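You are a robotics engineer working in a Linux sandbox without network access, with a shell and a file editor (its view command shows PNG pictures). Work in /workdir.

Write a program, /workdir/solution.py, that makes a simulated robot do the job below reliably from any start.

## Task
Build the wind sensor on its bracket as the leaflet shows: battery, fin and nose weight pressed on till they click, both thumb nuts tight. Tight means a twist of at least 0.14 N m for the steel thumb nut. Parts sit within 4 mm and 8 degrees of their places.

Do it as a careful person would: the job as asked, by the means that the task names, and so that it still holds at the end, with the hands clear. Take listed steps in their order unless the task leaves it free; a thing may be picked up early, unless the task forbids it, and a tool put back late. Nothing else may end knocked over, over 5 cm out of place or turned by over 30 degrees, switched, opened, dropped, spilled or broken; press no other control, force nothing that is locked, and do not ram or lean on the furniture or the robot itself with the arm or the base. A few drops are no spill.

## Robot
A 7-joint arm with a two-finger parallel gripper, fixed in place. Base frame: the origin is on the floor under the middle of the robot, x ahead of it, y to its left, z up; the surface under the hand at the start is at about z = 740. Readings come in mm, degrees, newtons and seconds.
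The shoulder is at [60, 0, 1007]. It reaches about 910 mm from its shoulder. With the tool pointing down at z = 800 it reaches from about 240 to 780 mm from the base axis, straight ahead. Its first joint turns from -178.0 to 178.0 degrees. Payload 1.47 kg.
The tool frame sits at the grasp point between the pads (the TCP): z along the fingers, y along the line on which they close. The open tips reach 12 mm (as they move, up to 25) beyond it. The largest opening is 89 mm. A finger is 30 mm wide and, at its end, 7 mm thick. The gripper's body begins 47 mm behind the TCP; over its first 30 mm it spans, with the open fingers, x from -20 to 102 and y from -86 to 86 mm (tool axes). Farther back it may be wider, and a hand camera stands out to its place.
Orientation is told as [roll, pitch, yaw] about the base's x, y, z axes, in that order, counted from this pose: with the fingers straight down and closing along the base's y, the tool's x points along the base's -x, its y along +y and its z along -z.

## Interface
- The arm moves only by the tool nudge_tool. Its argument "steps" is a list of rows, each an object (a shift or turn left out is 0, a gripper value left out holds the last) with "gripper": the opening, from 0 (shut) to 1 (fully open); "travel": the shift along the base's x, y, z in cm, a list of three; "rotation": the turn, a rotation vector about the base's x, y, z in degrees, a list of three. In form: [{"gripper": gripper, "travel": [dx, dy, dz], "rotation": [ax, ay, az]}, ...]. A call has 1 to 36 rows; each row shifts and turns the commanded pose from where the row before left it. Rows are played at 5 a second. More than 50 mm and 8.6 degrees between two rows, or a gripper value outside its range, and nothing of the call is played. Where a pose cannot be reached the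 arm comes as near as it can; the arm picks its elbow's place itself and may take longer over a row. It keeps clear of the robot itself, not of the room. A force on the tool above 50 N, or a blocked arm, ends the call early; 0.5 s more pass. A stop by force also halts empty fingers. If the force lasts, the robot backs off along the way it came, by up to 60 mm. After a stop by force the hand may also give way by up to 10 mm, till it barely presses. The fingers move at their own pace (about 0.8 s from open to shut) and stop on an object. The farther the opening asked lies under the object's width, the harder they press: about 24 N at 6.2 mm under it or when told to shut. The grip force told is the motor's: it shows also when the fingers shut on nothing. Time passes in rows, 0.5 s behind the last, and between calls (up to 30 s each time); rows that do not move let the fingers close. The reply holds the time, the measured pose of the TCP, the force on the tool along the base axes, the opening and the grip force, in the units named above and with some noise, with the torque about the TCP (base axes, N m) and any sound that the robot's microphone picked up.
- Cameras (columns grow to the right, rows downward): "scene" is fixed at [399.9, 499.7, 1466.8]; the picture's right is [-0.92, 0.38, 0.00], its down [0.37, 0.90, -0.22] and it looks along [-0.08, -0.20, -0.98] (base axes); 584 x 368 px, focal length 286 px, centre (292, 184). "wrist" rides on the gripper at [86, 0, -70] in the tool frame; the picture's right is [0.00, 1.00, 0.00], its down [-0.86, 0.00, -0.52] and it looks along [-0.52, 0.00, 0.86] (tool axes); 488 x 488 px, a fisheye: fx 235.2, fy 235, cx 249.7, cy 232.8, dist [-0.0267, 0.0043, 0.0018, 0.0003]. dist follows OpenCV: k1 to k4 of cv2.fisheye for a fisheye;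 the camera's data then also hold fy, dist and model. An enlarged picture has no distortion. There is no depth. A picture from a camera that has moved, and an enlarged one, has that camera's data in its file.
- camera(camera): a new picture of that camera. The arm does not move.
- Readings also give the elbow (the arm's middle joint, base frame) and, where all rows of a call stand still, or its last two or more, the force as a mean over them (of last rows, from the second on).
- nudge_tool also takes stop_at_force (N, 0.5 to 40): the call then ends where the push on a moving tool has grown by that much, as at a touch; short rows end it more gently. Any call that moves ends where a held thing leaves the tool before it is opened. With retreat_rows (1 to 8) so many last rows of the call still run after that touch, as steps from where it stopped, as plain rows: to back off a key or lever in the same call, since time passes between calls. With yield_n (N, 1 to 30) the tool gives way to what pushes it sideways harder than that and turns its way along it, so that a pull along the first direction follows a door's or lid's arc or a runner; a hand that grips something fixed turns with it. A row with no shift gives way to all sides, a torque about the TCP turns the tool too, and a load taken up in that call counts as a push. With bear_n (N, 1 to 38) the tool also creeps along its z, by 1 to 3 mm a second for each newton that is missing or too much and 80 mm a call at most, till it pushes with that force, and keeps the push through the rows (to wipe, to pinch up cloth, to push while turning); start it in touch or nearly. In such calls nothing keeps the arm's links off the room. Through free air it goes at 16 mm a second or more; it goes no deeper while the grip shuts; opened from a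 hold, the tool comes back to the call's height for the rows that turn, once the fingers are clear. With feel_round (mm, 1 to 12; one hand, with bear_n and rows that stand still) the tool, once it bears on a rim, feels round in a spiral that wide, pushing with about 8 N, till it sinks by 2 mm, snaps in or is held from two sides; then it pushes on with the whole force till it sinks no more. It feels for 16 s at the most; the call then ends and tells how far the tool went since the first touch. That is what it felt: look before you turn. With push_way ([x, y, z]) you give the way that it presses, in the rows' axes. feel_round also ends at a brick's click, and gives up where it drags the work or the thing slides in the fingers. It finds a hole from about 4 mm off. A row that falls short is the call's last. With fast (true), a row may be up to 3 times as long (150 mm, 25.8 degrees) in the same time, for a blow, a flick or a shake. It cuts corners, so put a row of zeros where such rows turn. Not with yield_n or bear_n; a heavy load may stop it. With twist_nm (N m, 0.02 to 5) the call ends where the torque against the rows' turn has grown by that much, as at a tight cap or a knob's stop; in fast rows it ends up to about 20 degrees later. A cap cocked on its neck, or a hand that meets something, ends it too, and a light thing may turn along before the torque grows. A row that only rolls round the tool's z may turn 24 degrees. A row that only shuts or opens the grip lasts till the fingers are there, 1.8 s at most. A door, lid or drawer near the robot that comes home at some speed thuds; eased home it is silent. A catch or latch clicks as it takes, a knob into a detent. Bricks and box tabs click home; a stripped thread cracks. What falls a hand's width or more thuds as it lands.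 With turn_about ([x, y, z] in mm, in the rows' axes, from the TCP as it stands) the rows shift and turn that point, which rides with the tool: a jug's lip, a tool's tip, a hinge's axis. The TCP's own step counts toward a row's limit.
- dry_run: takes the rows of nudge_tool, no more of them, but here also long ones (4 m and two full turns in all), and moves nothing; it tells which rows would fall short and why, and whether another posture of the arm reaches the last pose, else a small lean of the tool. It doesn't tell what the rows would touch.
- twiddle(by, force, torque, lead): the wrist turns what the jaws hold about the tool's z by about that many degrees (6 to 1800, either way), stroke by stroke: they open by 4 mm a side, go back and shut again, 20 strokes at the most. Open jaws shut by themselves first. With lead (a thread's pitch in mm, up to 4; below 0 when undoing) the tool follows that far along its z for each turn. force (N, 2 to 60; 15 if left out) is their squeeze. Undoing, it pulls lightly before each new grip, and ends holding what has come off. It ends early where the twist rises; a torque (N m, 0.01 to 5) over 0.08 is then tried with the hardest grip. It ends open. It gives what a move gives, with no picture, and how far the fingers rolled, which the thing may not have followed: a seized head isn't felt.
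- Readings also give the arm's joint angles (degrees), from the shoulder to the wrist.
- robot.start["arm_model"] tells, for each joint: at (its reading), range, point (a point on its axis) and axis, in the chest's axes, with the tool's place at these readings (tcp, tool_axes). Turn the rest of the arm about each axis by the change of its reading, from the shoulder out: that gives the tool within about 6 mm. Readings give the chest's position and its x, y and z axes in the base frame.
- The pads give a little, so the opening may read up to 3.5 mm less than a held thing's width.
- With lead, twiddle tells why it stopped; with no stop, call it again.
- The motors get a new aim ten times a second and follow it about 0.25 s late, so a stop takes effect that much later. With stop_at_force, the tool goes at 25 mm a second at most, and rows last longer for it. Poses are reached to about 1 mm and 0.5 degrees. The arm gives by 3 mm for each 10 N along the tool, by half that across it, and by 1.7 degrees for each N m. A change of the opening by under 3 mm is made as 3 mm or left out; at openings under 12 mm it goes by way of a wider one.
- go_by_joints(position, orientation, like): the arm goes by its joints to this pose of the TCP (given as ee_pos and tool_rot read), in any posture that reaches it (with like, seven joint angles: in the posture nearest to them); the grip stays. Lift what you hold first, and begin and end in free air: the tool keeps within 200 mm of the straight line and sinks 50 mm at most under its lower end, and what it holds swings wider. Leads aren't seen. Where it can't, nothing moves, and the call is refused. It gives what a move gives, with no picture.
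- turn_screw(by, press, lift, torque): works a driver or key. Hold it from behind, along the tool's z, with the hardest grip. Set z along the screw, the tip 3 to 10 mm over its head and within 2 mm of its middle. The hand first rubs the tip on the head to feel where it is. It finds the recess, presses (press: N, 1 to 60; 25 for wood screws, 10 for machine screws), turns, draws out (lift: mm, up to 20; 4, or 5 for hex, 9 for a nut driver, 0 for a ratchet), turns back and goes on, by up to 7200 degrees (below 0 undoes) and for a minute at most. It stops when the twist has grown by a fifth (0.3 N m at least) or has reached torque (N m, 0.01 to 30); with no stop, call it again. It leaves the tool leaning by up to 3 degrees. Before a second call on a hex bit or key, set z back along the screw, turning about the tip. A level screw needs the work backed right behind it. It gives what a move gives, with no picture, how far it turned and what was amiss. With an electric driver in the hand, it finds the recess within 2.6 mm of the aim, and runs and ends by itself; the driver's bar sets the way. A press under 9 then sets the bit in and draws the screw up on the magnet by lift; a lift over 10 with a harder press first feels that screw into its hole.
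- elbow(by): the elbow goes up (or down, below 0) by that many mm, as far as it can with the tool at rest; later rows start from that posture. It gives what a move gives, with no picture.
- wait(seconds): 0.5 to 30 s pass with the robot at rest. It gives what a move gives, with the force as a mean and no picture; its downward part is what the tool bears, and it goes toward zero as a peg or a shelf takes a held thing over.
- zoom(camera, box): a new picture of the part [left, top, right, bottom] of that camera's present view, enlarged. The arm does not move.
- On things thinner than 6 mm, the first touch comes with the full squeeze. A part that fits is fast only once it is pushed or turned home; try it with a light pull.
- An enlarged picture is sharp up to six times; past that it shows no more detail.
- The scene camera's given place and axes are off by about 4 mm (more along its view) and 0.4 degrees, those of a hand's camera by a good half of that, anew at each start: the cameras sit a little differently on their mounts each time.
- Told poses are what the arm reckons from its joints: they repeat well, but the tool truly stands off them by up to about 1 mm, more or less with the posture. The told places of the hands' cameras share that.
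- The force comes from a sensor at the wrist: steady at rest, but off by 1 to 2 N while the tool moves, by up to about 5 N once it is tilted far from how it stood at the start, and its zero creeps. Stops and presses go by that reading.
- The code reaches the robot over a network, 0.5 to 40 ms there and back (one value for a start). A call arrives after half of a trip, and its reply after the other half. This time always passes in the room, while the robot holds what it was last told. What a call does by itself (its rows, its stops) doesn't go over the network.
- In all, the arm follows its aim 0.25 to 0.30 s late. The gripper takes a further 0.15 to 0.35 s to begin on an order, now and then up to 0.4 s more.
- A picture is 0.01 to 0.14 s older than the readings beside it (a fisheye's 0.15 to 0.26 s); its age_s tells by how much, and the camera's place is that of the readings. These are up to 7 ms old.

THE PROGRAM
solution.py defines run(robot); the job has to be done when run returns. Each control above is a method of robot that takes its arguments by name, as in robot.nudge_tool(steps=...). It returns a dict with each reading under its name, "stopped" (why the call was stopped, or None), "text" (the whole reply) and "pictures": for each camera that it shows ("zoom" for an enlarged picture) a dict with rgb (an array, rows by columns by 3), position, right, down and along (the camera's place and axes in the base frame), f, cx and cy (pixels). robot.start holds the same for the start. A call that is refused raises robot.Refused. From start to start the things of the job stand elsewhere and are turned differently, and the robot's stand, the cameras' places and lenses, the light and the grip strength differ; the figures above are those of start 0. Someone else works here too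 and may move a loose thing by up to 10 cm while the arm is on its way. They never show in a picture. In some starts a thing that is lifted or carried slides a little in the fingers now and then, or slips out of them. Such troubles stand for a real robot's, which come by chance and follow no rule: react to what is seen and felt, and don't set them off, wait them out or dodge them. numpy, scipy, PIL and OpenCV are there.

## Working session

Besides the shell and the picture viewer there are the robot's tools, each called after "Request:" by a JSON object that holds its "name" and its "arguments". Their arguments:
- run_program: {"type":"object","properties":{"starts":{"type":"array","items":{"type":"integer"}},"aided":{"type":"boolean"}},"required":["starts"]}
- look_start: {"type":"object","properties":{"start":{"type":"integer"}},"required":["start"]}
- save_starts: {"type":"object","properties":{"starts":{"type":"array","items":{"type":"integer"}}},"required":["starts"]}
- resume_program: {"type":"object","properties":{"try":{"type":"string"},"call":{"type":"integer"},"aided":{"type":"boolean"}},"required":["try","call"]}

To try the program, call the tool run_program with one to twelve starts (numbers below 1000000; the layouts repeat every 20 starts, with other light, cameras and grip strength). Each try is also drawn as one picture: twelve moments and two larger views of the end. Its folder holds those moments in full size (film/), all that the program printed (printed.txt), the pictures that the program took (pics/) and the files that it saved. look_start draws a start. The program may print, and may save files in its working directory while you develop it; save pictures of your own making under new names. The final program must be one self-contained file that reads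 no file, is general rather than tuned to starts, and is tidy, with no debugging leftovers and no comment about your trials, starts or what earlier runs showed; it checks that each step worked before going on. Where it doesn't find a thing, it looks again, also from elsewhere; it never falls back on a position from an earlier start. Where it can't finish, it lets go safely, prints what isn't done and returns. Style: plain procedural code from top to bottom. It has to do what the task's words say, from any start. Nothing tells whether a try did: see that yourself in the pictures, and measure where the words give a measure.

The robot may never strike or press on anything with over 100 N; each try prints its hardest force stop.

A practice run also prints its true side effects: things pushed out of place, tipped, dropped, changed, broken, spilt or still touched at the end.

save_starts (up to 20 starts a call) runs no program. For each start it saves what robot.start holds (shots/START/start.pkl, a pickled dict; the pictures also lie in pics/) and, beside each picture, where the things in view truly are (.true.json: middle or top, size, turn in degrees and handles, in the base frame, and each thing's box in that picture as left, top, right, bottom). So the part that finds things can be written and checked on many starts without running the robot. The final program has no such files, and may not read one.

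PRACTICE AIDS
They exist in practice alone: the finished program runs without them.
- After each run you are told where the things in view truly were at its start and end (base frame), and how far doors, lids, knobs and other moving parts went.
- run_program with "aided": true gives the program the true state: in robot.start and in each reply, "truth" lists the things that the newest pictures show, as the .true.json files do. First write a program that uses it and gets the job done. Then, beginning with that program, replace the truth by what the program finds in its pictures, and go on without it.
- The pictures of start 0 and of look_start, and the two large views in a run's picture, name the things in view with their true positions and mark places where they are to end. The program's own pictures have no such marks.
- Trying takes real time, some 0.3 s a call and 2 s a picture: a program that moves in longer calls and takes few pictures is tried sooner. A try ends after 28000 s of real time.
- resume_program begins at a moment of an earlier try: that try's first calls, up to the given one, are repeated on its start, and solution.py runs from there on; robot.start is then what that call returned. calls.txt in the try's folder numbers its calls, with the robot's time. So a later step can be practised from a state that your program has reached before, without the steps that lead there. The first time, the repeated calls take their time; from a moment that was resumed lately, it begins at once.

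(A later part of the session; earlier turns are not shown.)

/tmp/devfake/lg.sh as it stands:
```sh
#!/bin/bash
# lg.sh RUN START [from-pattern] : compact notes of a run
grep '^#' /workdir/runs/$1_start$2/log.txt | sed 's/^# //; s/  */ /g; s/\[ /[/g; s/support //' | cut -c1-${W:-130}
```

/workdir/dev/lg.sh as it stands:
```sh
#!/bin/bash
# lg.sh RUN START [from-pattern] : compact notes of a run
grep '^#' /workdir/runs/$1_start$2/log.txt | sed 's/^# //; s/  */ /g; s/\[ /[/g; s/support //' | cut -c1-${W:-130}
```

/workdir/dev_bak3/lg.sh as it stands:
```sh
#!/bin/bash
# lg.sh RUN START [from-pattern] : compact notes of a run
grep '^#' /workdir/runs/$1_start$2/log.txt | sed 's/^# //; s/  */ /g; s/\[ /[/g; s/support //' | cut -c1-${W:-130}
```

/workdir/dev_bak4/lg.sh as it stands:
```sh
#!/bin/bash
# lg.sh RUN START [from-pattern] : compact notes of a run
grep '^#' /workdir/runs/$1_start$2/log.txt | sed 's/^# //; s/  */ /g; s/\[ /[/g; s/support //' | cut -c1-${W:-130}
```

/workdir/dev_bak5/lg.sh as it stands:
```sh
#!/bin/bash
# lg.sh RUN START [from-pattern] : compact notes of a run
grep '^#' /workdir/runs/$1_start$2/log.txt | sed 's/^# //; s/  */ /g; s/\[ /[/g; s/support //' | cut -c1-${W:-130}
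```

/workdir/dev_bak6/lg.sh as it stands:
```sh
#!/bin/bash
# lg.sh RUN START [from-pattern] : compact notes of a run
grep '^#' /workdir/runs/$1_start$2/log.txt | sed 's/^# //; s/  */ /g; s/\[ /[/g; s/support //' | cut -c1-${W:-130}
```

```bash
cd /workdir/dev; cat ../runs/045_start101/printed.txt | head -20; W=200 ./lg.sh 045 101 | head -120
```

```text
fit_part: chaos
fit_part: chaos
fit_part: chaos
fit_part: there is no way to bring the bearing to its place
fit_part: there is no way to bring the bearing to its place
fit_part: the nose isn't seen in the hand
fit_part: there is no way to bring the bearing to its place
fit_part: there is no way to bring the bearing to its place
fit_part: there is no way to bring the bearing to its place
fit_part: there is no way to bring the bearing to its place
fit_part: chaos
fit_part: stopped on the way (stopped in row 3: the held thing left the tool; the commanded pose is now the measured one)
Traceback (most recent call last):
  File "solution.py", line 2235, in run
    build()
    ~~~~~^^
pick_out bracket 1 1 0.85 0.60 842 28 [468.35 119.2 737.53] [-0. 0. 1.]
leaflet 0.41608686061368955
mount [-2.92 -0.73 -2.73 0.15 0.21 0.2 ] [469.99 120.4 740. ] -90.50281821443782 12
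pick_out cup stand 16 1 0.92 0.72 339 45 [425.05 490.4 739.5 ] [0. 0. 1.]
pick_out fin stand 17 1 0.63 0.96 72 27 [413.06 -229.48 739.95] [0. 0. 1.]
pick_out fin 18 1 0.74 0.93 191 2 [412.67 -229.56 756.9 ] [0. 0. 1.]
pick_out vane 19 1 0.74 0.69 459 14 [657.74 -187.55 739.97] [0. 0. 1.]
pick_out hub 20 1 0.85 0.78 477 18 [330.44 72.78 740.41] [0. 0. 1.]
pick_out cup 21 1 0.81 0.65 359 18 [570.77 580.29 745.45] [0.2 -0.98 -0.01]
pick_out cup 22 1 0.77 0.86 362 10 [511.36 331.5 744.49] [0.2 -0.98 0. ]
pick_out cup 23 1 0.36 0.24 354 52 [456.11 502.41 749.41] [0.15 -0.99 0.01]
pick_out battery 24 1 0.74 0.82 156 18 [524.54 -25.76 740.05] [0. 0. 1.]
pick_out nose 25 1 0.40 0.85 51 1 [443.26 40.71 739.99] [0. 0. 1.]
pick_out nut 26 1 0.54 0.92 104 1 [468.17 -40.95 740.08] [0. 0. 1.]
pick_out nut 27 1 0.42 0.43 139 1 [295.95 399.34 740.01] [0. 0. 1.]
pick_out bearing 28 1 0.69 0.68 189 1 [294.49 400.58 739.96] [0. 0. 1.]
pick_out cup 30 1 0.80 0.73 359 38 [569.39 582.3 745.28] [0.2 -0.98 -0. ]
pick_out cup 31 1 0.35 0.26 302 63 [435.64 474. 749.06] [0.16 -0.99 -0.05]
pick_out cup 32 1 0.30 0.27 131 46 [476.39 -32.86 747.75] [0.19 -0.98 -0. ]
pick_out cup 35 1 0.34 0.27 231 62 [442.18 467.16 747.13] [0.18 -0.98 0.01]
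pick_out nut 36 1 0.84 0.91 138 1 [292.99 301. 740.22] [0. 0. 1.]
pick_out bearing 37 1 0.71 0.89 188 1 [289.68 254.49 739.99] [0. 0. 1.]
pick_out cup 39 1 0.38 0.26 224 72 [435.79 460.52 746.59] [0.2 -0.98 0.01]
pick_out cup 42 1 0.29 0.23 338 48 [442.9 513.63 747.48] [0.19 -0.98 -0.01]
pick_out cup 45 1 0.37 0.20 334 45 [442.61 498.06 747.38] [0.15 -0.99 -0. ]
pick_out cup 48 1 0.45 0.25 276 72 [444.72 467.68 746.97] [0.18 -0.98 0.01]
pick_out cup 51 1 0.39 0.23 213 72 [433. 458.77 747.11] [0.2 -0.98 -0.03]
pick_out cup 54 1 0.25 0.27 338 71 [451.53 506.91 745.03] [0.22 -0.98 0.01]
pick_out cup 56 1 0.48 0.20 209 72 [431.38 460.95 746.97] [0.18 -0.98 0.01]
measure bearing 1 59 [-3.18 -2.25 0.11 0. 0. 0. ] 0.96 374
measure cup 2 61 [0.99 -1.02 -4.27 0.2 0.11 -0.36] 0.92 698
measure vane 63 [-0.27 2.32 -0.74 0. 0. -0.07] 0.71 896
measure fin 65 [0.26 3.76 -0.01 0. 0. -1.1 ] 0.76 309
identify cup 68 [495.07 479.97 752. ] 0.41 0.44 0.23 0.82 0.83 0.35 0.22 0.25 0.21 0.20 0.51 0.21 0.20 0.19 0.85 0.39
identified 0.85 1085 [500.85 487.41 747.33] [0.29 -0.96 -0.01]
checkpoint 0 154
aside cup 1 0.5210507482928122 0.0 [0. 0. 0.] [240.88 457.44 748.61] 89.99999999999999
measure cup 1 71 [-0.09 -1.93 -1.95 -0.16 0.15 -0.11] 0.96 381
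measure cup 1 72 [-0.58 0.29 0.19 0.73 -0.01 0.35] 0.96 364
measure cup 1 73 [-0.12 0.13 -0.03 0.1 -0.06 0.05] 0.96 366
measure cup 1 74 [0.5 1.18 -0.21 -0.2 0.16 -1.04] 0.95 381
aside nut 1 5.7210056690440885 3.2 [0. 0. 0.] [507.06 -294.95 741. ] 0.0
measure nut 1 75 [0.92 -1.24 0.16 0. 0. -0. ] 0.99 137
measure nut 1 76 [-0.17 -0.33 0.03 0.22 -0.05 -0.1 ] 0.83 132
CHAOS nut 1 way height 48
TROUBLE chaos
measure fin 78 [-0.2 -0.22 -0.32 0. 0. -0.19] 0.79 311
identify nut 81 [509.88 -284.93 752. ] 0.35 0.27 0.34 0.29 0.33 0.31 0.29 0.34 0.30 0.24 0.25 0.31 0.37 0.29 1.00 0.37 0.40
identified 1.00 406 [509.19 -285.19 740.13] [0. 0. 1.]
aside nose 8.223598500051706 3.2 [0. 0. 0.] [557.54 -190.1 741. ] 0.0
measure nose 84 [-0.14 -1.38 -0.11 0. 0. 0. ] 0.99 77
measure nose 85 [0.26 -1.17 -0.35 -0.07 -0.31 -1.21] 0.97 67
CHAOS nose way height 156
TROUBLE chaos
measure battery 87 [0.24 -0.17 -0.51 0. 0. 0.07] 0.95 246
identify nose 90 [520.56 -84.09 752. ] 0.98 0.98 0.99 0.98 0.98 0.99 0.99 0.99 0.98 0.99 0.98 0.98 0.98 0.56 1.01 0.46 0.49
identified 1.01 229 [519.91 -84.95 739.95] [0. 0. 1.]
plan battery 5.87728123863063 0.0 0 [0. 0. 0.]
measure battery 93 [0.07 -0.06 0. 0. 0. 0.43] 0.99 116
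measure battery 94 [-0.66 0.09 -0.16 -0.61 0.6 -0.12] 0.95 95
measure battery 95 [1.39 0.41 -1.17 0.35 0.42 -0.87] 0.82 96
measure bracket 96 [-0.25 -0.12 0.43 0. 0. 0. ] 0.76 134
measure battery 97 [0.05 -0.1 -0.73 -0.05 -0.75 -0.05] 0.95 96
felt [0.29 0.3 9.85 0.08 0.07 -0.08] [-0.3 0.1 1.5]
measure battery 98 [1.05 0.46 1.03 0.45 -0.13 0.6 ] 0.98 92
sits battery [-1.05 -0.46 1.03] 0.4666143369031654
checkpoint 1 275
plan bearing 1 2.407225353402816 0.0 0 [0. 0. 0.]
measure bearing 1 99 [-0.2 0.33 0.07 0. 0. -0. ] 0.98 187
measure bearing 1 100 [0.21 -0.05 0.03 -0.1 -0.12 -0.01] 0.95 174
measure bearing 1 101 [-0.18 0.2 -0.11 0.64 0.26 0. ] 0.95 172
measure bracket 102 [0.2 -1. -0.28 0. 0. 0. ] 0.93 250
measure bearing 1 103 [-0.02 0.01 -0.02 0.03 0.01 0. ] 0.96 171
felt [0.25 0.16 -0.01 0.28 0.07 -0.1 ] [-0.3 -0.4 1.3]
measure bearing 1 104 [0.4 0.18 -0.01 -0.12 -0.02 -0. ] 1.00 128
sits bearing 1 [-0.18 0.4 -0.01] 0.12173224700927007
checkpoint 2 302
plan bearing 2 2.3959858719392337 0.0 0 [0. 0. 0.]
measure bearing 2 105 [0.61 -1.16 0.2 0. 0. -0. ] 1.00 187
measure bearing 2 106 [0.08 0.13 0.3 0.05 0.05 -0. ] 0.93 156
CHAOS bearing 2 way height 191
TROUBLE chaos
measure hub 108 [-2.04 -1.01 -0.4 0. 0. -0.06] 0.83 952
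identify bearing 111 [491. 27.56 752. ] 0.63 0.45 0.46 0.40 0.38 0.47 0.60 0.54 0.38 0.39 0.41 0.42 0.40 0.42 0.48 0.96
identified 0.96 279 [491.18 21.86 750.58] [0. 1. 0.]
aside nose 0.1667189810387304 0.0 [0. 0. 0.] [576.92 -69.42 741. ] 0.0
measure nose 114 [0.23 0.26 -0.15 0. 0. 0. ] 1.00 77
measure nose 115 [-0.24 0.31 -0.21 0.25 0.42 0. ] 0.88 59
measure nose 116 [0.02 0.03 -0.02 -0.01 -0.02 0. ] 0.80 59
measure nose 117 [-0.11 -0.41 -0.2 0. 0. 0. ] 1.00 77
aside nose 0.18719826385109448 0.0 [0. 0. 0.] [576.99 -69.75 741. ] 0.0
measure nose 118 [-0.06 0.13 -0.09 0. 0. 0. ] 1.00 77
measure nose 119 [0.44 0.22 -0.35 0.35 0.1 -0.01] 0.90 59
measure nose 120 [-0.05 -0.02 0.04 -0.11 0.13 0. ] 0.80 59
measure nose 121 [-0.17 -0.46 -0.09 0. 0. -0. ] 1.00 77
aside nose 0.18694215017626103 0.0 [0. 0. 0.] [577.22 -70. 741. ] 0.0
measure nose 122 [-0.02 -0.3 -0.19 0. 0. 0. ] 1.00 78
measure nose 123 [0.61 -0.04 -0.36 0.39 -0.04 0. ] 0.91 59
measure nose 124 [0.11 0.01 -0.18 -0.04 0.1 0. ] 0.80 59
measure nose 125 [-0.39 -0.64 -0.15 0. 0. 0. ] 1.00 77
aside nose 0.18676712703227347 0.0 [0. 0. 0.] [577.54 -70.1 741. ] 0.0
measure nose 126 [0.17 -0.15 -0.11 0. 0. 0. ] 1.00 77
measure nose 127 [0.43 -0. -0.41 0.24 -0.35 0.01] 0.92 59
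measure nose 128 [0.06 -0.04 -0.07 -0.06 0.07 -0. ] 0.80 59
measure nose 129 [-0.7 -0.01 -0.15 0. 0. 0. ] 1.00 77
aside nose 0.07870618500896501 0.0 [0. 0. 0.] [577.22 -70. 741. ] 0.0
measure nose 130 [0.05 -0.03 -0.07 0. 0. -0. ] 1.00 78
measure nose 131 [0.57 0.03 -0.1 0.34 -0.15 0. ] 0.86 67
measure nose 132 [0.04 0.06 -0.11 0.23 0.14 0. ] 0.94 67
measure nose 133 [-0.66 -0.8 -0.2 0. 0. 0. ] 1.00 77
aside nose 0.07881115511431452 0.0 [0. 0. 0.] [576.99 -69.75 741. ] 0.0
measure nose 134 [0.27 0.19 -0.05 0. 0. -0. ] 1.00 77
measure nose 135 [0.22 0.18 -0.55 0.09 -0.19 0.01] 0.84 67
measure nose 136 [-0.23 -0.17 -1.63 0.31 -0. -0.01] 0.84 67
measure nose 137 [-0.38 -0.03 -0.18 0. 0. 0. ] 1.00 77
aside nose 0.0789908596594957 0.0 [0. 0. 0.] [576.92 -69.42 741. ] 0.0
measure nose 138 [0.31 0.22 0.02 0. 0. -0. ] 1.00 77
measure nose 139 [0.63 -0.08 -0.5 0.19 -0.1 -0.07] 0.84 66
measure nose 140 [-0.01 0.01 -0.08 -0.07 0.11 0. ] 0.93 66
measure nose 141 [0.16 -0.82 -0.22 0. 0. 0. ] 1.00 77
```

View /workdir/runs/045_start101/film.png

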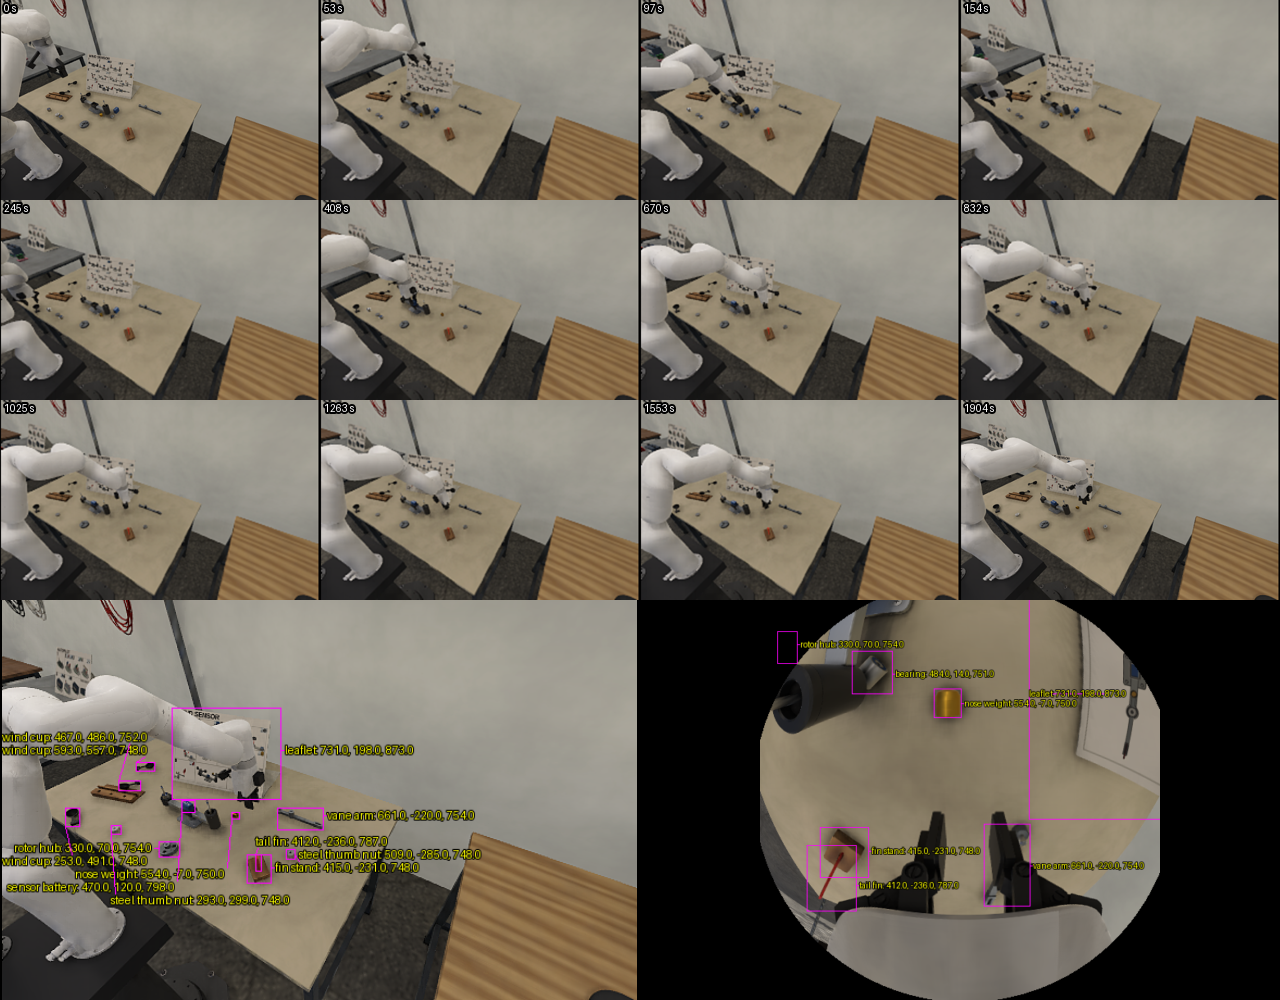

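```bash
cd /workdir/dev; W=170 ./lg.sh 045 140 | grep -v '^pick_out' | grep -n -E 'CHAOS|TROUBLE|aside|drag|plan|checkpoint|identif' | tail -60; echo; W=170 ./lg.sh 045 136 | grep -E 'CHAOS|TROUBLE|aside|drag|plan|checkpoint|identif' | tail -50 | head -30
```

```text
152:identify nut 185 [623.55 534.01 752. ] 0.43 0.42 0.41 0.42 0.42 0.46 0.42 0.29 0.46 0.42 0.27 0.42 0.41 0.28 0.24 0.37 0.31
153:identify nut 188 [360.63 480.35 752. ] 0.17 0.21 0.21 0.16 0.19 0.21 0.25 0.22 0.16 0.21 0.21 0.21 0.23 0.18 0.34 0.40 0.42
154:identify nut 192 [345.19 364.89 752. ] 0.35 0.40 0.31 0.37 0.37 0.29 0.35 0.31 0.25 0.38 0.34 0.32 0.31 0.36 1.03 0.40 0.36
155:identified 1.03 408 [340.31 366.28 740.79] [0. 0. 1.]
156:plan nut 1 0.3269180000617887 0.0 0 [0. 0. 0.]
168:checkpoint 10 636
169:aside nose 8.626107697026068 5.0 [0. 0. 0.] [548.29 112.78 741. ] 0.0
172:CHAOS nose way height 156
173:TROUBLE chaos
175:identify nose 207 [631.54 519.94 752. ] 0.05 0.06 0.15 0.07 0.05 0.08 0.05 0.15 0.08 0.07 0.12 0.10 0.10 0.05 0.16 0.38 0.19
176:identify nose 210 [172.3 328.73 752. ] 0.22 0.17 0.13 0.17 0.26 0.17 0.19 0.20 0.17 0.18 0.20 0.16 0.19 0.21 0.34 0.38 0.34
177:identify nose 214 [644.42 509.91 752. ] 0.21 0.06 0.14 0.09 0.15 0.09 0.13 0.08 0.07 0.14 0.11 0.08 0.10 0.15 0.20 0.41 0.23
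178:identify nose 217 [684.79 -176.01 752. ] 0.13 0.14 0.14 0.21 0.18 0.17 0.17 0.21 0.18 0.15 0.18 0.25 0.22 0.20 0.25 0.33 0.31
179:identify nose 221 [643.51 235.43 752. ] 0.00 0.00 0.01 0.00 0.00 0.00 0.00 0.00 0.00 0.00 0.01 0.00 0.00 0.00 0.04 0.09 0.03
180:identify nose 224 [801.07 112.7 752. ] 0.22 0.29 0.28 0.25 0.30 0.23 0.23 0.25 0.25 0.36 0.24 0.28 0.41 0.12 0.38 0.76 0.33
181:identified 0.76 142 [807.25 138.93 750. ] [0. 1. 0.]
182:aside fin 5.322250950487927 2.4 [0. 0. 0.] [770.98 163.65 769.09] 0.0
187:aside fin 5.303557591682514 3.6 [0. 0. 0.] [770.98 163.65 769.09] 0.0
192:aside fin 7.09059519493367 2.4 [0. 0. 0.] [770.98 163.65 769.09] 0.0
197:aside fin 7.301703038235272 3.6 [0. 0. 0.] [770.98 163.65 769.09] 0.0
202:aside fin 7.281681440188729 5.6 [0. 0. 0.] [770.98 163.65 769.09] 0.0
207:aside fin 8.017751162992191 4.4 [0. 0. 0.] [770.98 163.65 769.09] 0.0
212:aside fin 8.361465662207072 2.4 [0. 0. 0.] [770.98 163.65 769.09] 0.0
217:TROUBLE there is no way to bring the nose to its place
220:aside fin 8.706112775305817 4.4 [0. 0. 0.] [770.98 163.65 769.09] 0.0
225:aside fin 7.827264792405378 5.6 [0. 0. 0.] [770.98 163.65 769.09] 0.0
230:aside fin 8.484749025487497 2.4 [0. 0. 0.] [770.98 163.65 769.09] 0.0
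235:aside fin 11.103527893903548 9.2 [0. 0. 0.] [770.98 163.65 769.09] 0.0
238:TROUBLE the fin is no longer where it was
240:identify fin 278 [785.99 141.9 752. ] 0.80 0.82 0.48 0.70 0.67 0.49 0.57 0.48 0.49 0.52 0.65 0.48 0.48 0.45 0.57 0.24 0.60 0.70
241:identified 0.82 698 [772.51 164.93 757.69] [0. 0.13 0.99]
242:aside fin 5.839109298337489 1.2 [0. 0. 0.] [772.48 166.02 769.49] 0.0
249:aside fin 3.842171263725035 2.4 [0. 0. 0.] [772.48 166.02 769.49] 0.0
254:aside fin 5.841557708564009 2.4 [0. 0. 0.] [772.48 166.02 769.49] 0.0
259:aside fin 5.841423580102749 4.4 [0. 0. 0.] [772.48 166.02 769.49] 0.0
264:aside fin 6.346059200247031 1.2 [0. 0. 0.] [772.48 166.02 769.49] 0.0
269:aside fin 7.612587263713472 3.2 [0. 0. 0.] [772.48 166.02 769.49] 0.0
274:aside fin 7.841522305894101 2.4 [0. 0. 0.] [772.48 166.02 769.49] 0.0
279:TROUBLE there is no way to bring the nose to its place
282:aside fin 8.256239853071783 6.800000000000001 [0. 0. 0.] [772.48 166.02 769.49] 0.0
287:aside fin 8.273207173076091 4.4 [0. 0. 0.] [772.48 166.02 769.49] 0.0
292:aside fin 8.449018434313576 1.2 [0. 0. 0.] [772.48 166.02 769.49] 0.0
297:aside fin 9.047401164466415 6.800000000000001 [0. 0. 0.] [772.48 166.02 769.49] 0.0
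302:aside fin 9.578120926344742 8.0 [0. 0. 0.] [772.48 166.02 769.49] 0.0
307:TROUBLE the fin didn't stay as it was set down
309:identify fin 339 [628.99 521.15 752. ] 0.21 0.13 0.14 0.11 0.18 0.09 0.19 0.12 0.13 0.11 0.10 0.11 0.19 0.17 0.51 0.53 0.71 0.69
310:identify fin 342 [529.37 415.03 752. ] 0.16 0.20 0.14 0.19 0.15 0.19 0.11 0.09 0.10 0.11 0.19 0.14 0.10 0.12 0.32 0.29 0.46 0.41
311:identify fin 347 [742.74 142.81 752. ] 0.38 0.34 0.27 0.65 0.69 0.66 0.62 0.37 0.69 0.57 0.28 0.69 0.32 0.31 0.23 0.25 0.38 0.42
312:identify fin 350 [438.93 364.65 752. ] 0.07 0.11 0.09 0.07 0.06 0.11 0.15 0.13 0.06 0.09 0.04 0.08 0.08 0.05 0.27 0.25 0.23 0.24
313:identify fin 355 [768.27 152.92 752. ] 0.29 0.24 0.41 0.50 0.27 0.58 0.32 0.33 0.33 0.33 0.43 0.40 0.27 0.28 0.24 0.23 0.39 0.52
314:identify fin 358 [709.49 143.47 752. ] 0.62 0.73 0.74 0.54 0.65 0.67 0.65 0.69 0.53 0.24 0.34 0.38 0.28 0.55 0.30 0.19 0.38 0.49
315:identified 0.74 745 [767.28 159.1 765.49] [0.05 -0.94 -0.35]
316:aside fin 22.049801164821748 16.35 [0. 0. 0.] [582.4 95.65 748. ] 89.99999999999999
321:TROUBLE there is no way to take the nose
323:TROUBLE there is no way to take the nose
325:TROUBLE there is no way to take the nose
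327:TROUBLE there is no way to take the nose
329:TROUBLE there is no way to take the nose
331:TROUBLE there is no way to take the nose
333:TROUBLE there is no way to take the nose

identify nut 207 [170.96 510.06 752. ] 0.00 0.00 0.00 0.00 0.00 0.00 0.00 0.00 0.00 0.00 0.00 0.00 0.00 0.00 0.04 0.03 0.03
TROUBLE not to be seen: nut 1
identify nut 213 [504.29 279.7 752. ] 0.21 0.29 0.21 0.19 0.25 0.54 0.15 0.22 0.18 0.32 0.30 0.14 0.25 0.21 0.24 0.78 0.25
identify nut 218 [507.77 277.71 752. ] 0.09 0.22 0.19 0.17 0.30 0.10 0.28 0.09 0.17 0.09 0.10 0.20 0.16 0.14 0.22 0.40 0.29
identify nut 223 [411.66 424.59 752. ] 0.07 0.10 0.06 0.08 0.10 0.16 0.07 0.08 0.02 0.12 0.05 0.04 0.00 0.05 0.32 0.77 0.32
identify nut 238 [198.5 490.81 752. ] 0.00 0.00 0.00 0.00 0.00 0.00 0.00 0.00 0.00 0.00 0.00 0.00 0.00 0.00 0.05 0.07 0.05
TROUBLE not to be seen: nut 1
identify nut 243 [427.56 408.74 752. ] 0.26 0.26 0.23 0.22 0.12 0.25 0.27 0.17 0.08 0.06 0.19 0.14 0.17 0.22 0.38 0.54 0.35
identify nut 247 [504.13 281.52 752. ] 0.20 0.18 0.20 0.11 0.28 0.16 0.16 0.13 0.13 0.12 0.21 0.20 0.30 0.17 0.36 0.46 0.55
identify nut 254 [548.24 289.7 752. ] 0.39 0.38 0.18 0.26 0.43 0.32 0.20 0.25 0.20 0.31 0.29 0.18 0.22 0.24 0.22 0.09 0.24
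identify nut 260 [562.3 199.47 752. ] 0.16 0.11 0.10 0.12 0.11 0.12 0.11 0.15 0.13 0.15 0.16 0.10 0.10 0.10 0.19 0.33 0.30
identify nut 263 [537.05 136.09 752. ] 0.00 0.00 0.00 0.00 0.00 0.00 0.00 0.00 0.00 0.00 0.00 0.00 0.00 0.00 0.03 0.03 0.03
identify nut 267 [508.64 275.87 752. ] 0.34 0.46 0.25 0.19 0.24 0.22 0.23 0.41 0.18 0.24 0.18 0.19 0.23 0.19 0.30 0.41 0.14
identify nut 272 [692.33 -267.32 752. ] 0.34 0.20 0.36 0.23 0.22 0.18 0.17 0.24 0.38 0.28 0.19 0.21 0.16 0.22 0.23 0.31 0.20
identify nut 278 [428.74 409.01 752. ] 0.18 0.18 0.49 0.19 0.18 0.25 0.27 0.21 0.21 0.28 0.19 0.22 0.19 0.20 0.37 0.75 0.40
TROUBLE not to be seen: nut 1
identify nut 287 [504.43 279.26 752. ] 0.29 0.25 0.11 0.22 0.30 0.18 0.29 0.27 0.20 0.19 0.20 0.24 0.32 0.27 0.23 0.47 0.41
identify nut 291 [523.67 315.33 752. ] 0.09 0.06 0.11 0.06 0.05 0.07 0.13 0.10 0.07 0.06 0.08 0.11 0.15 0.07 0.16 0.21 0.29
identify nut 297 [296.14 473.84 752. ] 0.03 0.06 0.00 0.04 0.01 0.00 0.02 0.11 0.01 0.00 0.07 0.03 0.05 0.00 0.11 0.19 0.10
identify nut 304 [516.37 266.98 752. ] 0.67 0.31 0.29 0.32 0.51 0.55 0.28 0.38 0.30 0.29 0.28 0.48 0.32 0.42 0.42 0.38 0.15
identify nut 310 [366.55 451.39 752. ] 0.04 0.05 0.14 0.02 0.05 0.04 0.07 0.07 0.04 0.06 0.05 0.32 0.06 0.08 0.30 0.20 0.03
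identify nut 315 [427.9 409.05 752. ] 0.06 0.16 0.11 0.05 0.08 0.13 0.15 0.06 0.12 0.15 0.08 0.13 0.13 0.12 0.20 0.47 0.22
identify nut 320 [700.89 -278.53 752. ] 0.19 0.22 0.22 0.23 0.21 0.20 0.17 0.21 0.18 0.24 0.20 0.17 0.16 0.18 0.21 0.33 0.23
TROUBLE not to be seen: nut 1
identify nut 327 [544.11 244.22 752. ] 0.00 0.00 0.00 0.29 0.00 0.28 0.00 0.00 0.20 0.00 1.00 1.00 0.00 0.67 0.11 1.03 0.19
identify nut 332 [511.55 273.74 752. ] 0.33 0.19 0.24 0.23 0.22 0.20 0.19 0.23 0.22 0.17 0.22 0.19 0.16 0.24 0.32 0.21 0.26
identify nut 335 [380.01 407.51 752. ] 0.50 0.55 0.88 0.85 0.33 0.59 0.45 0.76 0.37 0.72 0.82 0.22 0.56 0.33 0.21 0.15 0.43
identify nut 340 [533.13 301.46 752. ] 0.02 0.01 0.00 0.00 0.08 0.00 0.00 0.00 0.00 0.01 0.02 0.01 0.00 0.01 0.03 0.03 0.03
identify nut 343 [409.23 427.32 752. ] 0.21 0.21 0.15 0.21 0.24 0.21 0.19 0.19 0.19 0.17 0.19 0.12 0.14 0.10 0.42 0.73 0.53
identify nut 352 [685.26 -261.94 752. ] 0.13 0.13 0.12 0.11 0.13 0.15 0.12 0.14 0.18 0.14 0.16 0.15 0.14 0.13 0.20 0.26 0.23
```

```bash
cd /workdir/dev; W=170 ./lg.sh 045 105 | grep -E 'CHAOS|TROUBLE|aside|drag|plan|checkpoint|identified' | tail -50; cat ../runs/045_start108/printed.txt;  W=170 ./lg.sh 045 108 | grep -E 'CHAOS|TROUBLE|aside|drag|plan|checkpoint|identif' | tail -50
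```

```text
plan vane 2.1645725251344032 0.0 0 [30. -51.96 0. ]
CHAOS vane now height 60
TROUBLE chaos
identified 0.80 883 [666.28 157.48 739.46] [0. 0. 1.]
plan vane 0.17105709361997865 0.0 0 [15. 0. 0.]
checkpoint 8 589
plan nut 1 0.7956034199487115 0.0 0 [0. 0. 0.]
checkpoint 9 617
plan nut 2 0.004956857702080681 0.0 0 [0. 0. 0.]
checkpoint 10 646
plan nose 0.9704911302633783 0.0 0 [0. 0. 0.]
CHAOS nose way height 137
TROUBLE chaos
identified 0.98 243 [609.74 153.73 749.38] [0. 1. 0.]
aside nose 1.2875587537501212 0.0 [0. 0. 0.] [556.55 132.32 756. ] 89.99999999999999
TROUBLE stopped on the way (stopped in row 3: the held thing left the tool; the commanded pose is now the measured one)
identified 1.00 285 [663.9 198.77 749.42] [0. 1. 0.]
aside nose 7.878878442541168 5.0 [0. 0. 0.] [532.84 165.84 746. ] 0.0
TROUBLE stopped on the way (the held thing left the tool; the commanded pose is now the measured one)
identified 1.03 229 [555.36 164.52 739.92] [0. 0. 1.]
plan nose 0.9719941844087513 0.0 0 [0. 0. 0.]
checkpoint 11 768
plan fin 27.157154044617748 19.7 0 [0. 0. 0.]
CHAOS fin way height 167
TROUBLE chaos
identified 0.86 857 [781.55 114.66 741.73] [-0.05 1. 0.01]
drag fin [809.54 90.64 770.95] 165.99999999999991 [-120. 0. 0.]
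TROUBLE the fin had to be dragged, and has to be found anew
identified 0.76 885 [674.64 116.06 741.35] [0. 1. 0.]
drag fin [693.93 90.92 768.01] 179.99999914622634 [-120. 0. 0.]
TROUBLE the fin had to be dragged, and has to be found anew
identified 0.77 911 [563.12 116.54 742.33] [0.08 1. -0.03]
drag fin [582.68 91.6 768.98] 180.0 [-34.64 20. 0. ]
TROUBLE the fin had to be dragged, and has to be found anew
TROUBLE not to be seen: fin
identified 0.78 899 [533.4 134.11 742.79] [0.11 0.99 -0.04]
drag fin [552.96 109.18 769.56] 180.0 [-0. -40. 0.]
TROUBLE the fin had to be dragged, and has to be found anew
identified 0.77 876 [534.98 102.08 741.49] [0. 1. 0.]
drag fin [554.81 77.36 768.15] 180.0 [-0. -40. 0.]
TROUBLE the fin had to be dragged, and has to be found anew
identified 0.77 897 [537.69 68.06 741.82] [0. 1. 0.]
plan fin 18.755425072538237 15.35 -120 [0. 0. 0.]
TROUBLE stopped on the way (the held thing left the tool; the commanded pose is now the measured one)
identified 0.76 874 [549.1 64.95 742.1 ] [0.06 -1. -0.03]
drag fin [578.46 53. 768.54] 180.0 [-20. -34.64 0. ]
TROUBLE the fin had to be dragged, and has to be found anew
TROUBLE not to be seen: fin
TROUBLE not to be seen: fin
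TROUBLE not to be seen: fin
fit_part: the fingers missed the cup 3
fit_part: chaos
fit_part: chaos
fit_part: not to be seen: vane
fit_part: not to be seen: vane
fit_part: chaos
The wind sensor is built.
plan cup 3 2.08813184322334 0.0 -120 [0. 0. 0.]
checkpoint 7 403
plan vane 0.061427241521609874 0.0 0 [0. 0. 0.]
CHAOS vane over height 187
TROUBLE chaos
identify vane 133 [719.27 286.15 752. ] 0.24 0.21 0.17 0.21 0.20 0.19 0.21 0.20 0.21 0.24 0.20 0.19 0.16 0.18 0.20 0.21 0.20
identify vane 137 [729.92 256.6 752. ] 0.15 0.16 0.17 0.15 0.16 0.14 0.16 0.13 0.15 0.17 0.11 0.17 0.18 0.17 0.12 0.15 0.10
identify vane 140 [639.77 349.62 752. ] 0.18 0.15 0.15 0.20 0.17 0.17 0.14 0.19 0.16 0.17 0.17 0.19 0.19 0.18 0.21 0.34 0.25
identify vane 144 [735.49 369.1 752. ] 0.11 0.08 0.07 0.09 0.23 0.16 0.20 0.23 0.12 0.19 0.22 0.18 0.13 0.18 0.24 0.28 0.23
identify vane 147 [611.76 316.8 752. ] 0.17 0.13 0.13 0.14 0.17 0.22 0.23 0.12 0.19 0.17 0.22 0.17 0.24 0.16 0.20 0.22 0.18
identify vane 151 [16.33 724.09 752. ] 0.29 0.28 0.23 0.27 0.23 0.23 0.24 0.30 0.26 0.26 0.25 0.21 0.22 0.25 0.24 0.27 0.27
identify vane 155 [705.97 412.41 752. ] 0.28 0.25 0.27 0.20 0.22 0.19 0.16 0.17 0.29 0.31 0.20 0.15 0.18 0.18 0.40 0.47 0.45
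identify vane 158 [492.22 434.15 752. ] 0.20 0.22 0.20 0.20 0.22 0.25 0.21 0.21 0.25 0.18 0.21 0.22 0.26 0.23 0.38 0.36 0.41
identify vane 164 [595.96 -24.95 752. ] 0.26 0.22 0.24 0.28 0.25 0.23 0.26 0.22 0.21 0.23 0.25 0.20 0.23 0.25 0.24 0.29 0.31
identify vane 169 [440.86 437.48 752. ] 0.16 0.16 0.13 0.15 0.14 0.12 0.12 0.23 0.12 0.11 0.14 0.13 0.10 0.12 0.13 0.11 0.09
identify vane 172 [727.57 178.06 752. ] 0.20 0.20 0.18 0.12 0.18 0.18 0.16 0.24 0.13 0.17 0.25 0.19 0.14 0.21 0.18 0.17 0.16
identify vane 176 [620.98 304.96 752. ] 0.17 0.20 0.15 0.17 0.17 0.21 0.18 0.19 0.16 0.15 0.17 0.14 0.14 0.17 0.18 0.20 0.18
identify vane 181 [623.95 -52.47 752. ] 0.28 0.28 0.29 0.24 0.26 0.28 0.25 0.27 0.27 0.27 0.25 0.27 0.27 0.29 0.28 0.32 0.31
identify vane 187 [354.28 485.16 752. ] 0.14 0.10 0.15 0.15 0.14 0.12 0.09 0.12 0.10 0.16 0.12 0.09 0.10 0.09 0.21 0.17 0.23
identify vane 192 [750.21 -185.96 752. ] 0.26 0.25 0.23 0.23 0.25 0.29 0.23 0.25 0.23 0.25 0.22 0.23 0.23 0.24 0.25 0.29 0.31
TROUBLE not to be seen: vane
identify vane 203 [759.19 237.36 752. ] 0.16 0.17 0.21 0.14 0.19 0.20 0.17 0.17 0.17 0.18 0.15 0.17 0.16 0.16 0.14 0.14 0.13
identify vane 206 [653.5 346.19 752. ] 0.22 0.25 0.19 0.22 0.23 0.26 0.21 0.19 0.22 0.22 0.27 0.19 0.22 0.19 0.23 0.25 0.24
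identify vane 210 [723.14 231.74 752. ] 0.22 0.19 0.22 0.17 0.19 0.14 0.27 0.18 0.17 0.13 0.13 0.12 0.18 0.18 0.14 0.14 0.17
identify vane 214 [691.67 393.11 752. ] 0.22 0.11 0.18 0.22 0.17 0.14 0.18 0.20 0.09 0.12 0.10 0.17 0.07 0.18 0.17 0.17 0.22
identify vane 217 [481.21 442. 752. ] 0.26 0.35 0.26 0.24 0.19 0.22 0.21 0.23 0.23 0.22 0.22 0.26 0.25 0.19 0.48 0.43 0.39
identify vane 221 [29.14 736.2 752. ] 0.24 0.21 0.21 0.23 0.19 0.24 0.21 0.17 0.24 0.22 0.21 0.24 0.22 0.20 0.35 0.36 0.41
identify vane 225 [490.31 435.31 752. ] 0.25 0.32 0.29 0.24 0.22 0.25 0.24 0.24 0.24 0.26 0.27 0.36 0.31 0.22 0.49 0.41 0.39
identify vane 228 [616.69 309.61 752. ] 0.14 0.15 0.11 0.13 0.14 0.16 0.17 0.18 0.18 0.19 0.21 0.27 0.16 0.23 0.18 0.20 0.18
identify vane 234 [575.61 -5.53 752. ] 0.24 0.21 0.23 0.28 0.26 0.26 0.25 0.25 0.22 0.21 0.24 0.25 0.25 0.24 0.27 0.32 0.30
identify vane 239 [718.19 165.47 752. ] 0.17 0.17 0.14 0.17 0.15 0.16 0.11 0.18 0.13 0.11 0.11 0.16 0.13 0.11 0.15 0.17 0.15
identify vane 242 [433.7 442.22 752. ] 0.15 0.11 0.14 0.10 0.19 0.16 0.14 0.16 0.11 0.13 0.16 0.09 0.13 0.12 0.11 0.10 0.12
identify vane 246 [618.99 307.92 752. ] 0.22 0.24 0.25 0.20 0.26 0.20 0.21 0.25 0.24 0.21 0.24 0.23 0.21 0.23 0.16 0.16 0.15
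identify vane 250 [636.02 401.9 752. ] 0.15 0.13 0.14 0.20 0.19 0.10 0.13 0.21 0.17 0.21 0.15 0.15 0.16 0.19 0.25 0.24 0.33
identify vane 254 [629.39 -53.11 752. ] 0.23 0.22 0.23 0.21 0.27 0.26 0.23 0.24 0.25 0.23 0.25 0.26 0.22 0.22 0.29 0.27 0.30
identify vane 260 [333.31 493.28 752. ] 0.14 0.15 0.19 0.23 0.10 0.14 0.09 0.17 0.14 0.13 0.14 0.12 0.18 0.13 0.19 0.21 0.21
identify vane 263 [89.82 800.35 752. ] 0.27 0.27 0.27 0.27 0.28 0.29 0.24 0.27 0.26 0.20 0.19 0.27 0.23 0.26 0.33 0.36 0.37
TROUBLE not to be seen: vane
checkpoint 8 930
plan nut 1 0.17693684393269826 0.0 0 [0. 0. 0.]
checkpoint 9 958
plan nut 2 0.16749085307787331 0.0 0 [0. 0. 0.]
checkpoint 10 987
plan nose 5.268104634913087 4.8 0 [0. 0. 0.]
checkpoint 11 1020
plan fin 12.726058236849246 9.8 60 [0. 0. 0.]
CHAOS fin now height 86
TROUBLE chaos
plan fin 12.872306930758237 10.1 0 [0. 0. 0.]
checkpoint e 1121
```

View /workdir/runs/045_start140/film.png

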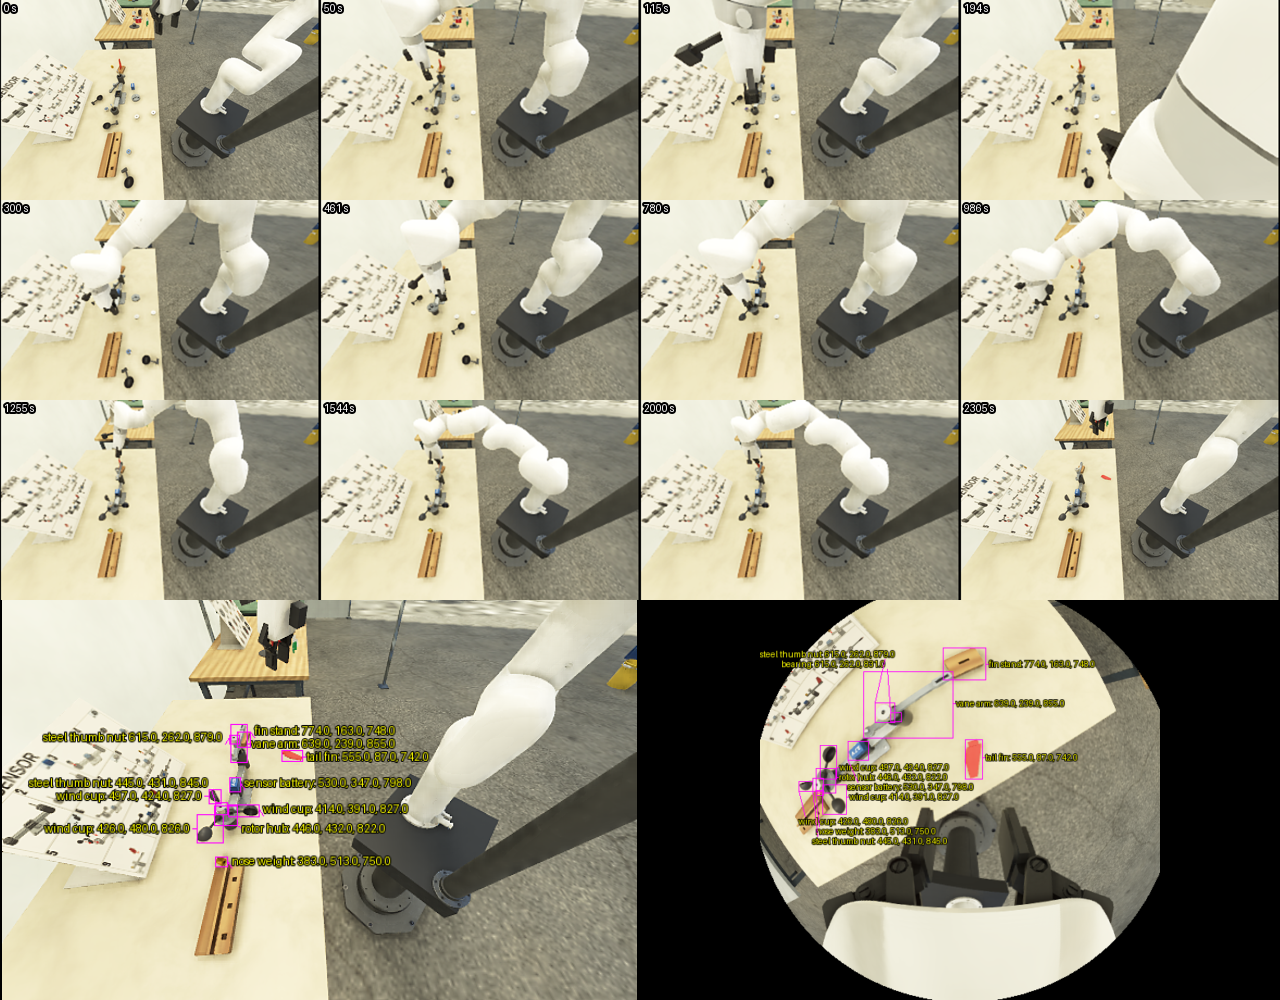

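```bash
cd /workdir/dev; W=170 ./lg.sh 045 136 | grep -v pick_out | grep -n -E 'CHAOS|TROUBLE|aside|drag|plan|checkpoint|identified' | head -50; grep -n -E 'left the tool' ../runs/045_start1*/log.txt | grep -v TROUBLE | cut -c1-420
```

```text
5:checkpoint 0 67
6:aside cup 3 2.729722666330546 1.5 [0. 0. 0.] [46.5 536.44 748.61] 89.99999999999999
9:CHAOS cup 3 now height 59
10:TROUBLE chaos
16:identified 0.92 1073 [338.66 458.02 746.43] [0.21 -0.98 -0.01]
17:aside cup 3 2.551732046537403 0.0 [0. 0. 0.] [46.5 536.44 748.61] 89.99999999999999
22:plan battery 5.12746324184758 1.0 0 [0. 0. 0.]
31:checkpoint 1 170
32:plan bearing 1 2.406832538548948 0.0 0 [0. 0. 0.]
41:checkpoint 2 196
42:plan bearing 2 2.458187708840094 0.0 0 [0. 0. 0.]
51:checkpoint 3 223
52:plan hub 0.1443007272473001 0.0 0 [0. 0. 0.]
55:CHAOS hub way height 122
56:TROUBLE chaos
59:identified 0.92 1454 [457.79 231.99 739.78] [0. 0. 1.]
60:plan hub 0.12806104349719957 0.0 0 [0. 0. 0.]
69:checkpoint 4 288
70:plan cup 2 0.6851148343624289 0.0 0 [0. 0. 0.]
73:CHAOS cup 2 way height 118
74:TROUBLE chaos
81:identified 0.80 816 [268.95 267.14 745.67] [-0.06 1. -0.02]
82:plan cup 3 1.3703436308058083 0.0 0 [0. 0. 0.]
94:checkpoint 5 373
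95:plan cup 1 1.748699326335543 0.0 -60 [0. 0. 0.]
109:checkpoint 6 416
110:plan cup 2 4.975320360104295 3.653333333333334 15 [0. 0. 0.]
124:checkpoint 7 460
129:plan vane 0.26954451473692154 0.0 0 [0. 0. 0.]
138:checkpoint 8 507
139:plan nut 2 0.30153117620123104 0.0 0 [0. 0. 0.]
151:checkpoint 9 535
152:plan nut 1 5.070274086916997 3.2 0 [0. 0. 0.]
155:TROUBLE stopped on the way (stopped in row 5: the held thing left the tool; the commanded pose is now the measured one)
157:identified 1.02 393 [407.72 309.04 755.8 ] [-0. 0. -1.]
158:aside nut 1 7.826114475695831 5.0 [0. 0. 0.] [555.89 43.8 759.9 ] 89.99999999999999
160:TROUBLE the fingers missed the nut 1
162:aside nut 1 9.72010826550498 5.0 [0. 0. 0.] [555.89 43.8 759.9 ] 89.99999999999999
165:CHAOS nut 1 now height 51
166:TROUBLE chaos
168:identified 1.01 393 [404.23 318.89 755.93] [0. 0. -1.]
169:aside nut 1 8.879096948856578 5.0 [0. 0. 0.] [563.67 48.14 759.9 ] 89.99999999999999
173:TROUBLE stopped on the way (the held thing left the tool; the commanded pose is now the measured one)
182:TROUBLE not to be seen: nut 1
187:TROUBLE not to be seen: nut 1
196:TROUBLE not to be seen: nut 1
204:TROUBLE not to be seen: nut 1
211:TROUBLE not to be seen: nut 1
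217:TROUBLE not to be seen: nut 1
223:TROUBLE not to be seen: nut 1
../runs/045_start101/log.txt:1751:1397 nudge_tool {'steps': (3, [-0.0, -0.0, 20.0], [0.0, -0.0, -0.0])} t 1873.5 real 2314 [573.9, -50.5, 795.0] [0.1, -27.0, -60.0] [-1.2, -0.8, 0.0] [0.08, -0.13, 0.09] 0.0 23.2 [-1.1, 19.6, 0.3, 126.6, -52.4, 29.5, -75.3] {'stopped': 'stopped in row 3: the held thing left the tool; the commanded pose is '} 
../runs/045_start102/log.txt:309:234 nudge_tool {'steps': (5, [-0.25, -0.11, 110.12], [0.0, 0.2, 0.13])} t 331.6 real 485 [619.6, 365.6, 907.9] [0.0, -0.2, 178.8] [-0.1, 0.2, -0.5] [-0.03, -0.03, -0.01] 0.0 20.3 [33.0, 44.6, 0.2, 62.1, 0.0, 73.5, 34.4] {'stopped': 'stopped in row 5: the held thing left the tool; the commanded pose is '} 
../runs/045_start102/log.txt:634:482 nudge_tool {'steps': (3, [0.0, 0.0, 20.0], [0.0, 0.0, 0.0])} t 706.2 real 967 [548.9, -61.1, 798.9] [-0.1, 0.0, 70.7] [0.3, 0.7, 0.2] [-0.1, 0.04, -0.01] 0.0 19.5 [-6.1, 18.8, -1.0, 123.2, 0.4, 37.9, 101.9] {'stopped': 'stopped in row 3: the held thing left the tool; the commanded pose is '} 
../runs/045_start104/log.txt:214:166 go_by_joints {'position': [520.03, -180.39, 900.44], 'orientation': [-0.13, 0.42, 179.79], 'like': [-21.56, 8.55, 0.0, 118.09, 0.35, 52.98, -21.53]} t 218.1 real 328 [591.2, 76.7, 853.6] [1.1, -0.4, -116.6] [4.7, -12.0, 2.8] [1.18, 0.47, 0.05] 0.0 9.0 [8.9, 19.7, -0.2, 111.2, -1.2, 48.4, -53.9] {'stopped': 'the held thing left the tool; the commanded pose is now the measured o'} 
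../runs/045_start104/log.txt:636:489 nudge_tool {'steps': (5, [-0.37, 0.01, 109.87], [0.11, -0.07, 0.01])} t 671.8 real 895 [700.9, 1.6, 907.8] [2.6, 26.1, 132.7] [-0.4, -0.1, -0.5] [-0.02, -0.06, 0.01] 17.6 1.6 [6.8, 27.3, -0.7, 95.6, -30.7, 47.4, 73.2] {'heard': 'thud', 'stopped': 'stopped in row 5: the held thing left the tool; the commanded pose is '} 
../runs/045_start105/log.txt:477:359 nudge_tool {'steps': (2, [0.0, -0.0, -6.0], [-0.0, 0.0, -0.0]), 'stop_at_force': 4} t 496.6 real 695 [285.5, 450.4, 794.1] [1.2, 25.8, 179.8] [-0.9, -0.2, 1.0] [0.01, -0.08, 0.03] 0.0 22.9 [71.5, 19.8, -1.4, 125.4, -44.8, 35.5, 108.0] {'stopped': 'stopped in row 1: the held thing left the tool; the commanded pose is '} 
../runs/045_start105/log.txt:884:688 nudge_tool {'steps': (3, [0.0, 0.0, 20.0], [0.0, -0.0, 0.0])} t 1352.5 real 1605 [614.2, 160.8, 787.3] [0.1, -0.1, 57.6] [-0.3, 0.2, 0.6] [-0.04, -0.04, 0.01] 0.0 22.3 [16.4, 33.3, -0.3, 101.9, 0.5, 44.7, 138.2] {'stopped': 'stopped in row 3: the held thing left the tool; the commanded pose is '} 
../runs/045_start105/log.txt:921:719 go_by_joints {'position': [533.27, 187.96, 896.18], 'orientation': [1.08, 52.9, 90.8], 'like': [39.53, 37.44, 0.0, 84.71, -37.95, 96.54, 138.47]} t 1403.5 real 1660 [533.1, 187.9, 896.7] [1.0, 52.7, 90.7] [-0.2, 0.5, -0.4] [-0.09, -0.02, 0.05] 0.0 23.0 [40.3, 37.3, -1.2, 84.8, -37.3, 96.1, 138.1] {'heard': 'thud', 'stopped': 'the held thing left the tool; the commanded pose is now
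../runs/045_start105/log.txt:1391:1120 go_by_joints {'position': [566.75, 212.92, 970.05], 'orientation': [-89.71, -64.32, -168.33], 'like': [-4.45, 35.39, 0.0, 100.08, 78.1, 101.28, 17.63]} t 2212.8 real 2541 [551.5, 49.4, 888.6] [-1.0, -1.8, -57.8] [-0.1, 1.1, -0.1] [-0.12, 0.0, 0.03] 0.0 21.0 [6.8, 9.8, -0.3, 118.6, -2.6, 51.8, -114.1] {'heard': 'thud', 'stopped': 'the held thing left the tool; the commanded pose 
../runs/045_start108/log.txt:124:97 nudge_tool {'steps': (1, [0.0, 0.0, 0.0], [0.0, 0.0, 0.0])} t 125.0 real 224 [442.9, 573.5, 783.3] [-13.9, -2.9, -131.2] [0.1, 0.4, 0.2] [-0.06, -0.01, 0.0] 11.2 3.4 [51.5, 59.7, 1.0, 56.6, 14.5, 66.5, -2.6] {'mean force': [0.16, -0.47, 3.71], 'stopped': 'stopped in row 1: the held thing left the tool; the commanded pose is '} 
../runs/045_start111/log.txt:543:425 go_by_joints {'position': [10.87, 518.94, 970.06], 'orientation': [0.04, 0.04, -44.78], 'like': [95.45, 9.71, 0.0, 104.58, -0.04, 65.66, -39.82]} t 604.8 real 794 [39.4, 569.7, 923.8] [-0.4, 0.6, -88.4] [-0.6, 0.1, 2.4] [0.01, -0.02, 0.01] 0.0 20.3 [90.3, 20.8, 1.9, 97.2, -0.3, 61.4, 0.6] {'heard': 'thud', 'stopped': 'the held thing left the tool; the commanded pose is now the mea
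../runs/045_start111/log.txt:759:588 nudge_tool {'steps': (1, [0.0, 0.0, 0.0], [0.0, 0.0, 0.0])} t 877.8 real 1162 [83.7, 513.3, 846.3] [89.3, -0.3, 10.8] [0.1, -0.4, 0.5] [-0.05, -0.01, 0.0] 0.0 19.2 [74.2, 22.9, 1.9, 150.4, 154.9, 82.9, 91.9] {'mean force': [-0.02, -0.23, -0.6], 'stopped': 'stopped in row 1: the held thing left the tool; the commanded pose is '} 
../runs/045_start136/log.txt:717:547 nudge_tool {'steps': (5, [0.4, -0.02, 109.49], [0.07, 0.07, 0.13])} t 894.2 real 1171 [403.8, 318.9, 900.8] [-0.2, 4.0, -134.9] [1.0, -0.4, -0.5] [0.04, 0.15, -0.04] 0.0 19.6 [40.5, 1.7, 2.2, 127.5, 0.3, 46.8, -2.5] {'heard': 'thud', 'stopped': 'stopped in row 5: the held thing left the tool; the commanded pose is '} 
../runs/045_start136/log.txt:812:624 go_by_joints {'position': [571.19, 35.14, 787.97], 'orientation': [-0.06, 62.7, -60.54], 'like': [-14.91, 57.81, 0.0, 72.29, 40.15, 100.39, -146.24]} t 1021.5 real 1313 [567.9, 113.7, 832.0] [-36.1, 25.7, -118.9] [-0.5, -2.5, 0.1] [0.12, -0.07, -0.21] 0.0 17.4 [-1.1, 36.7, -1.4, 93.1, 36.6, 79.9, -88.6] {'stopped': 'the held thing left the tool; the commanded pose is now the measu
```

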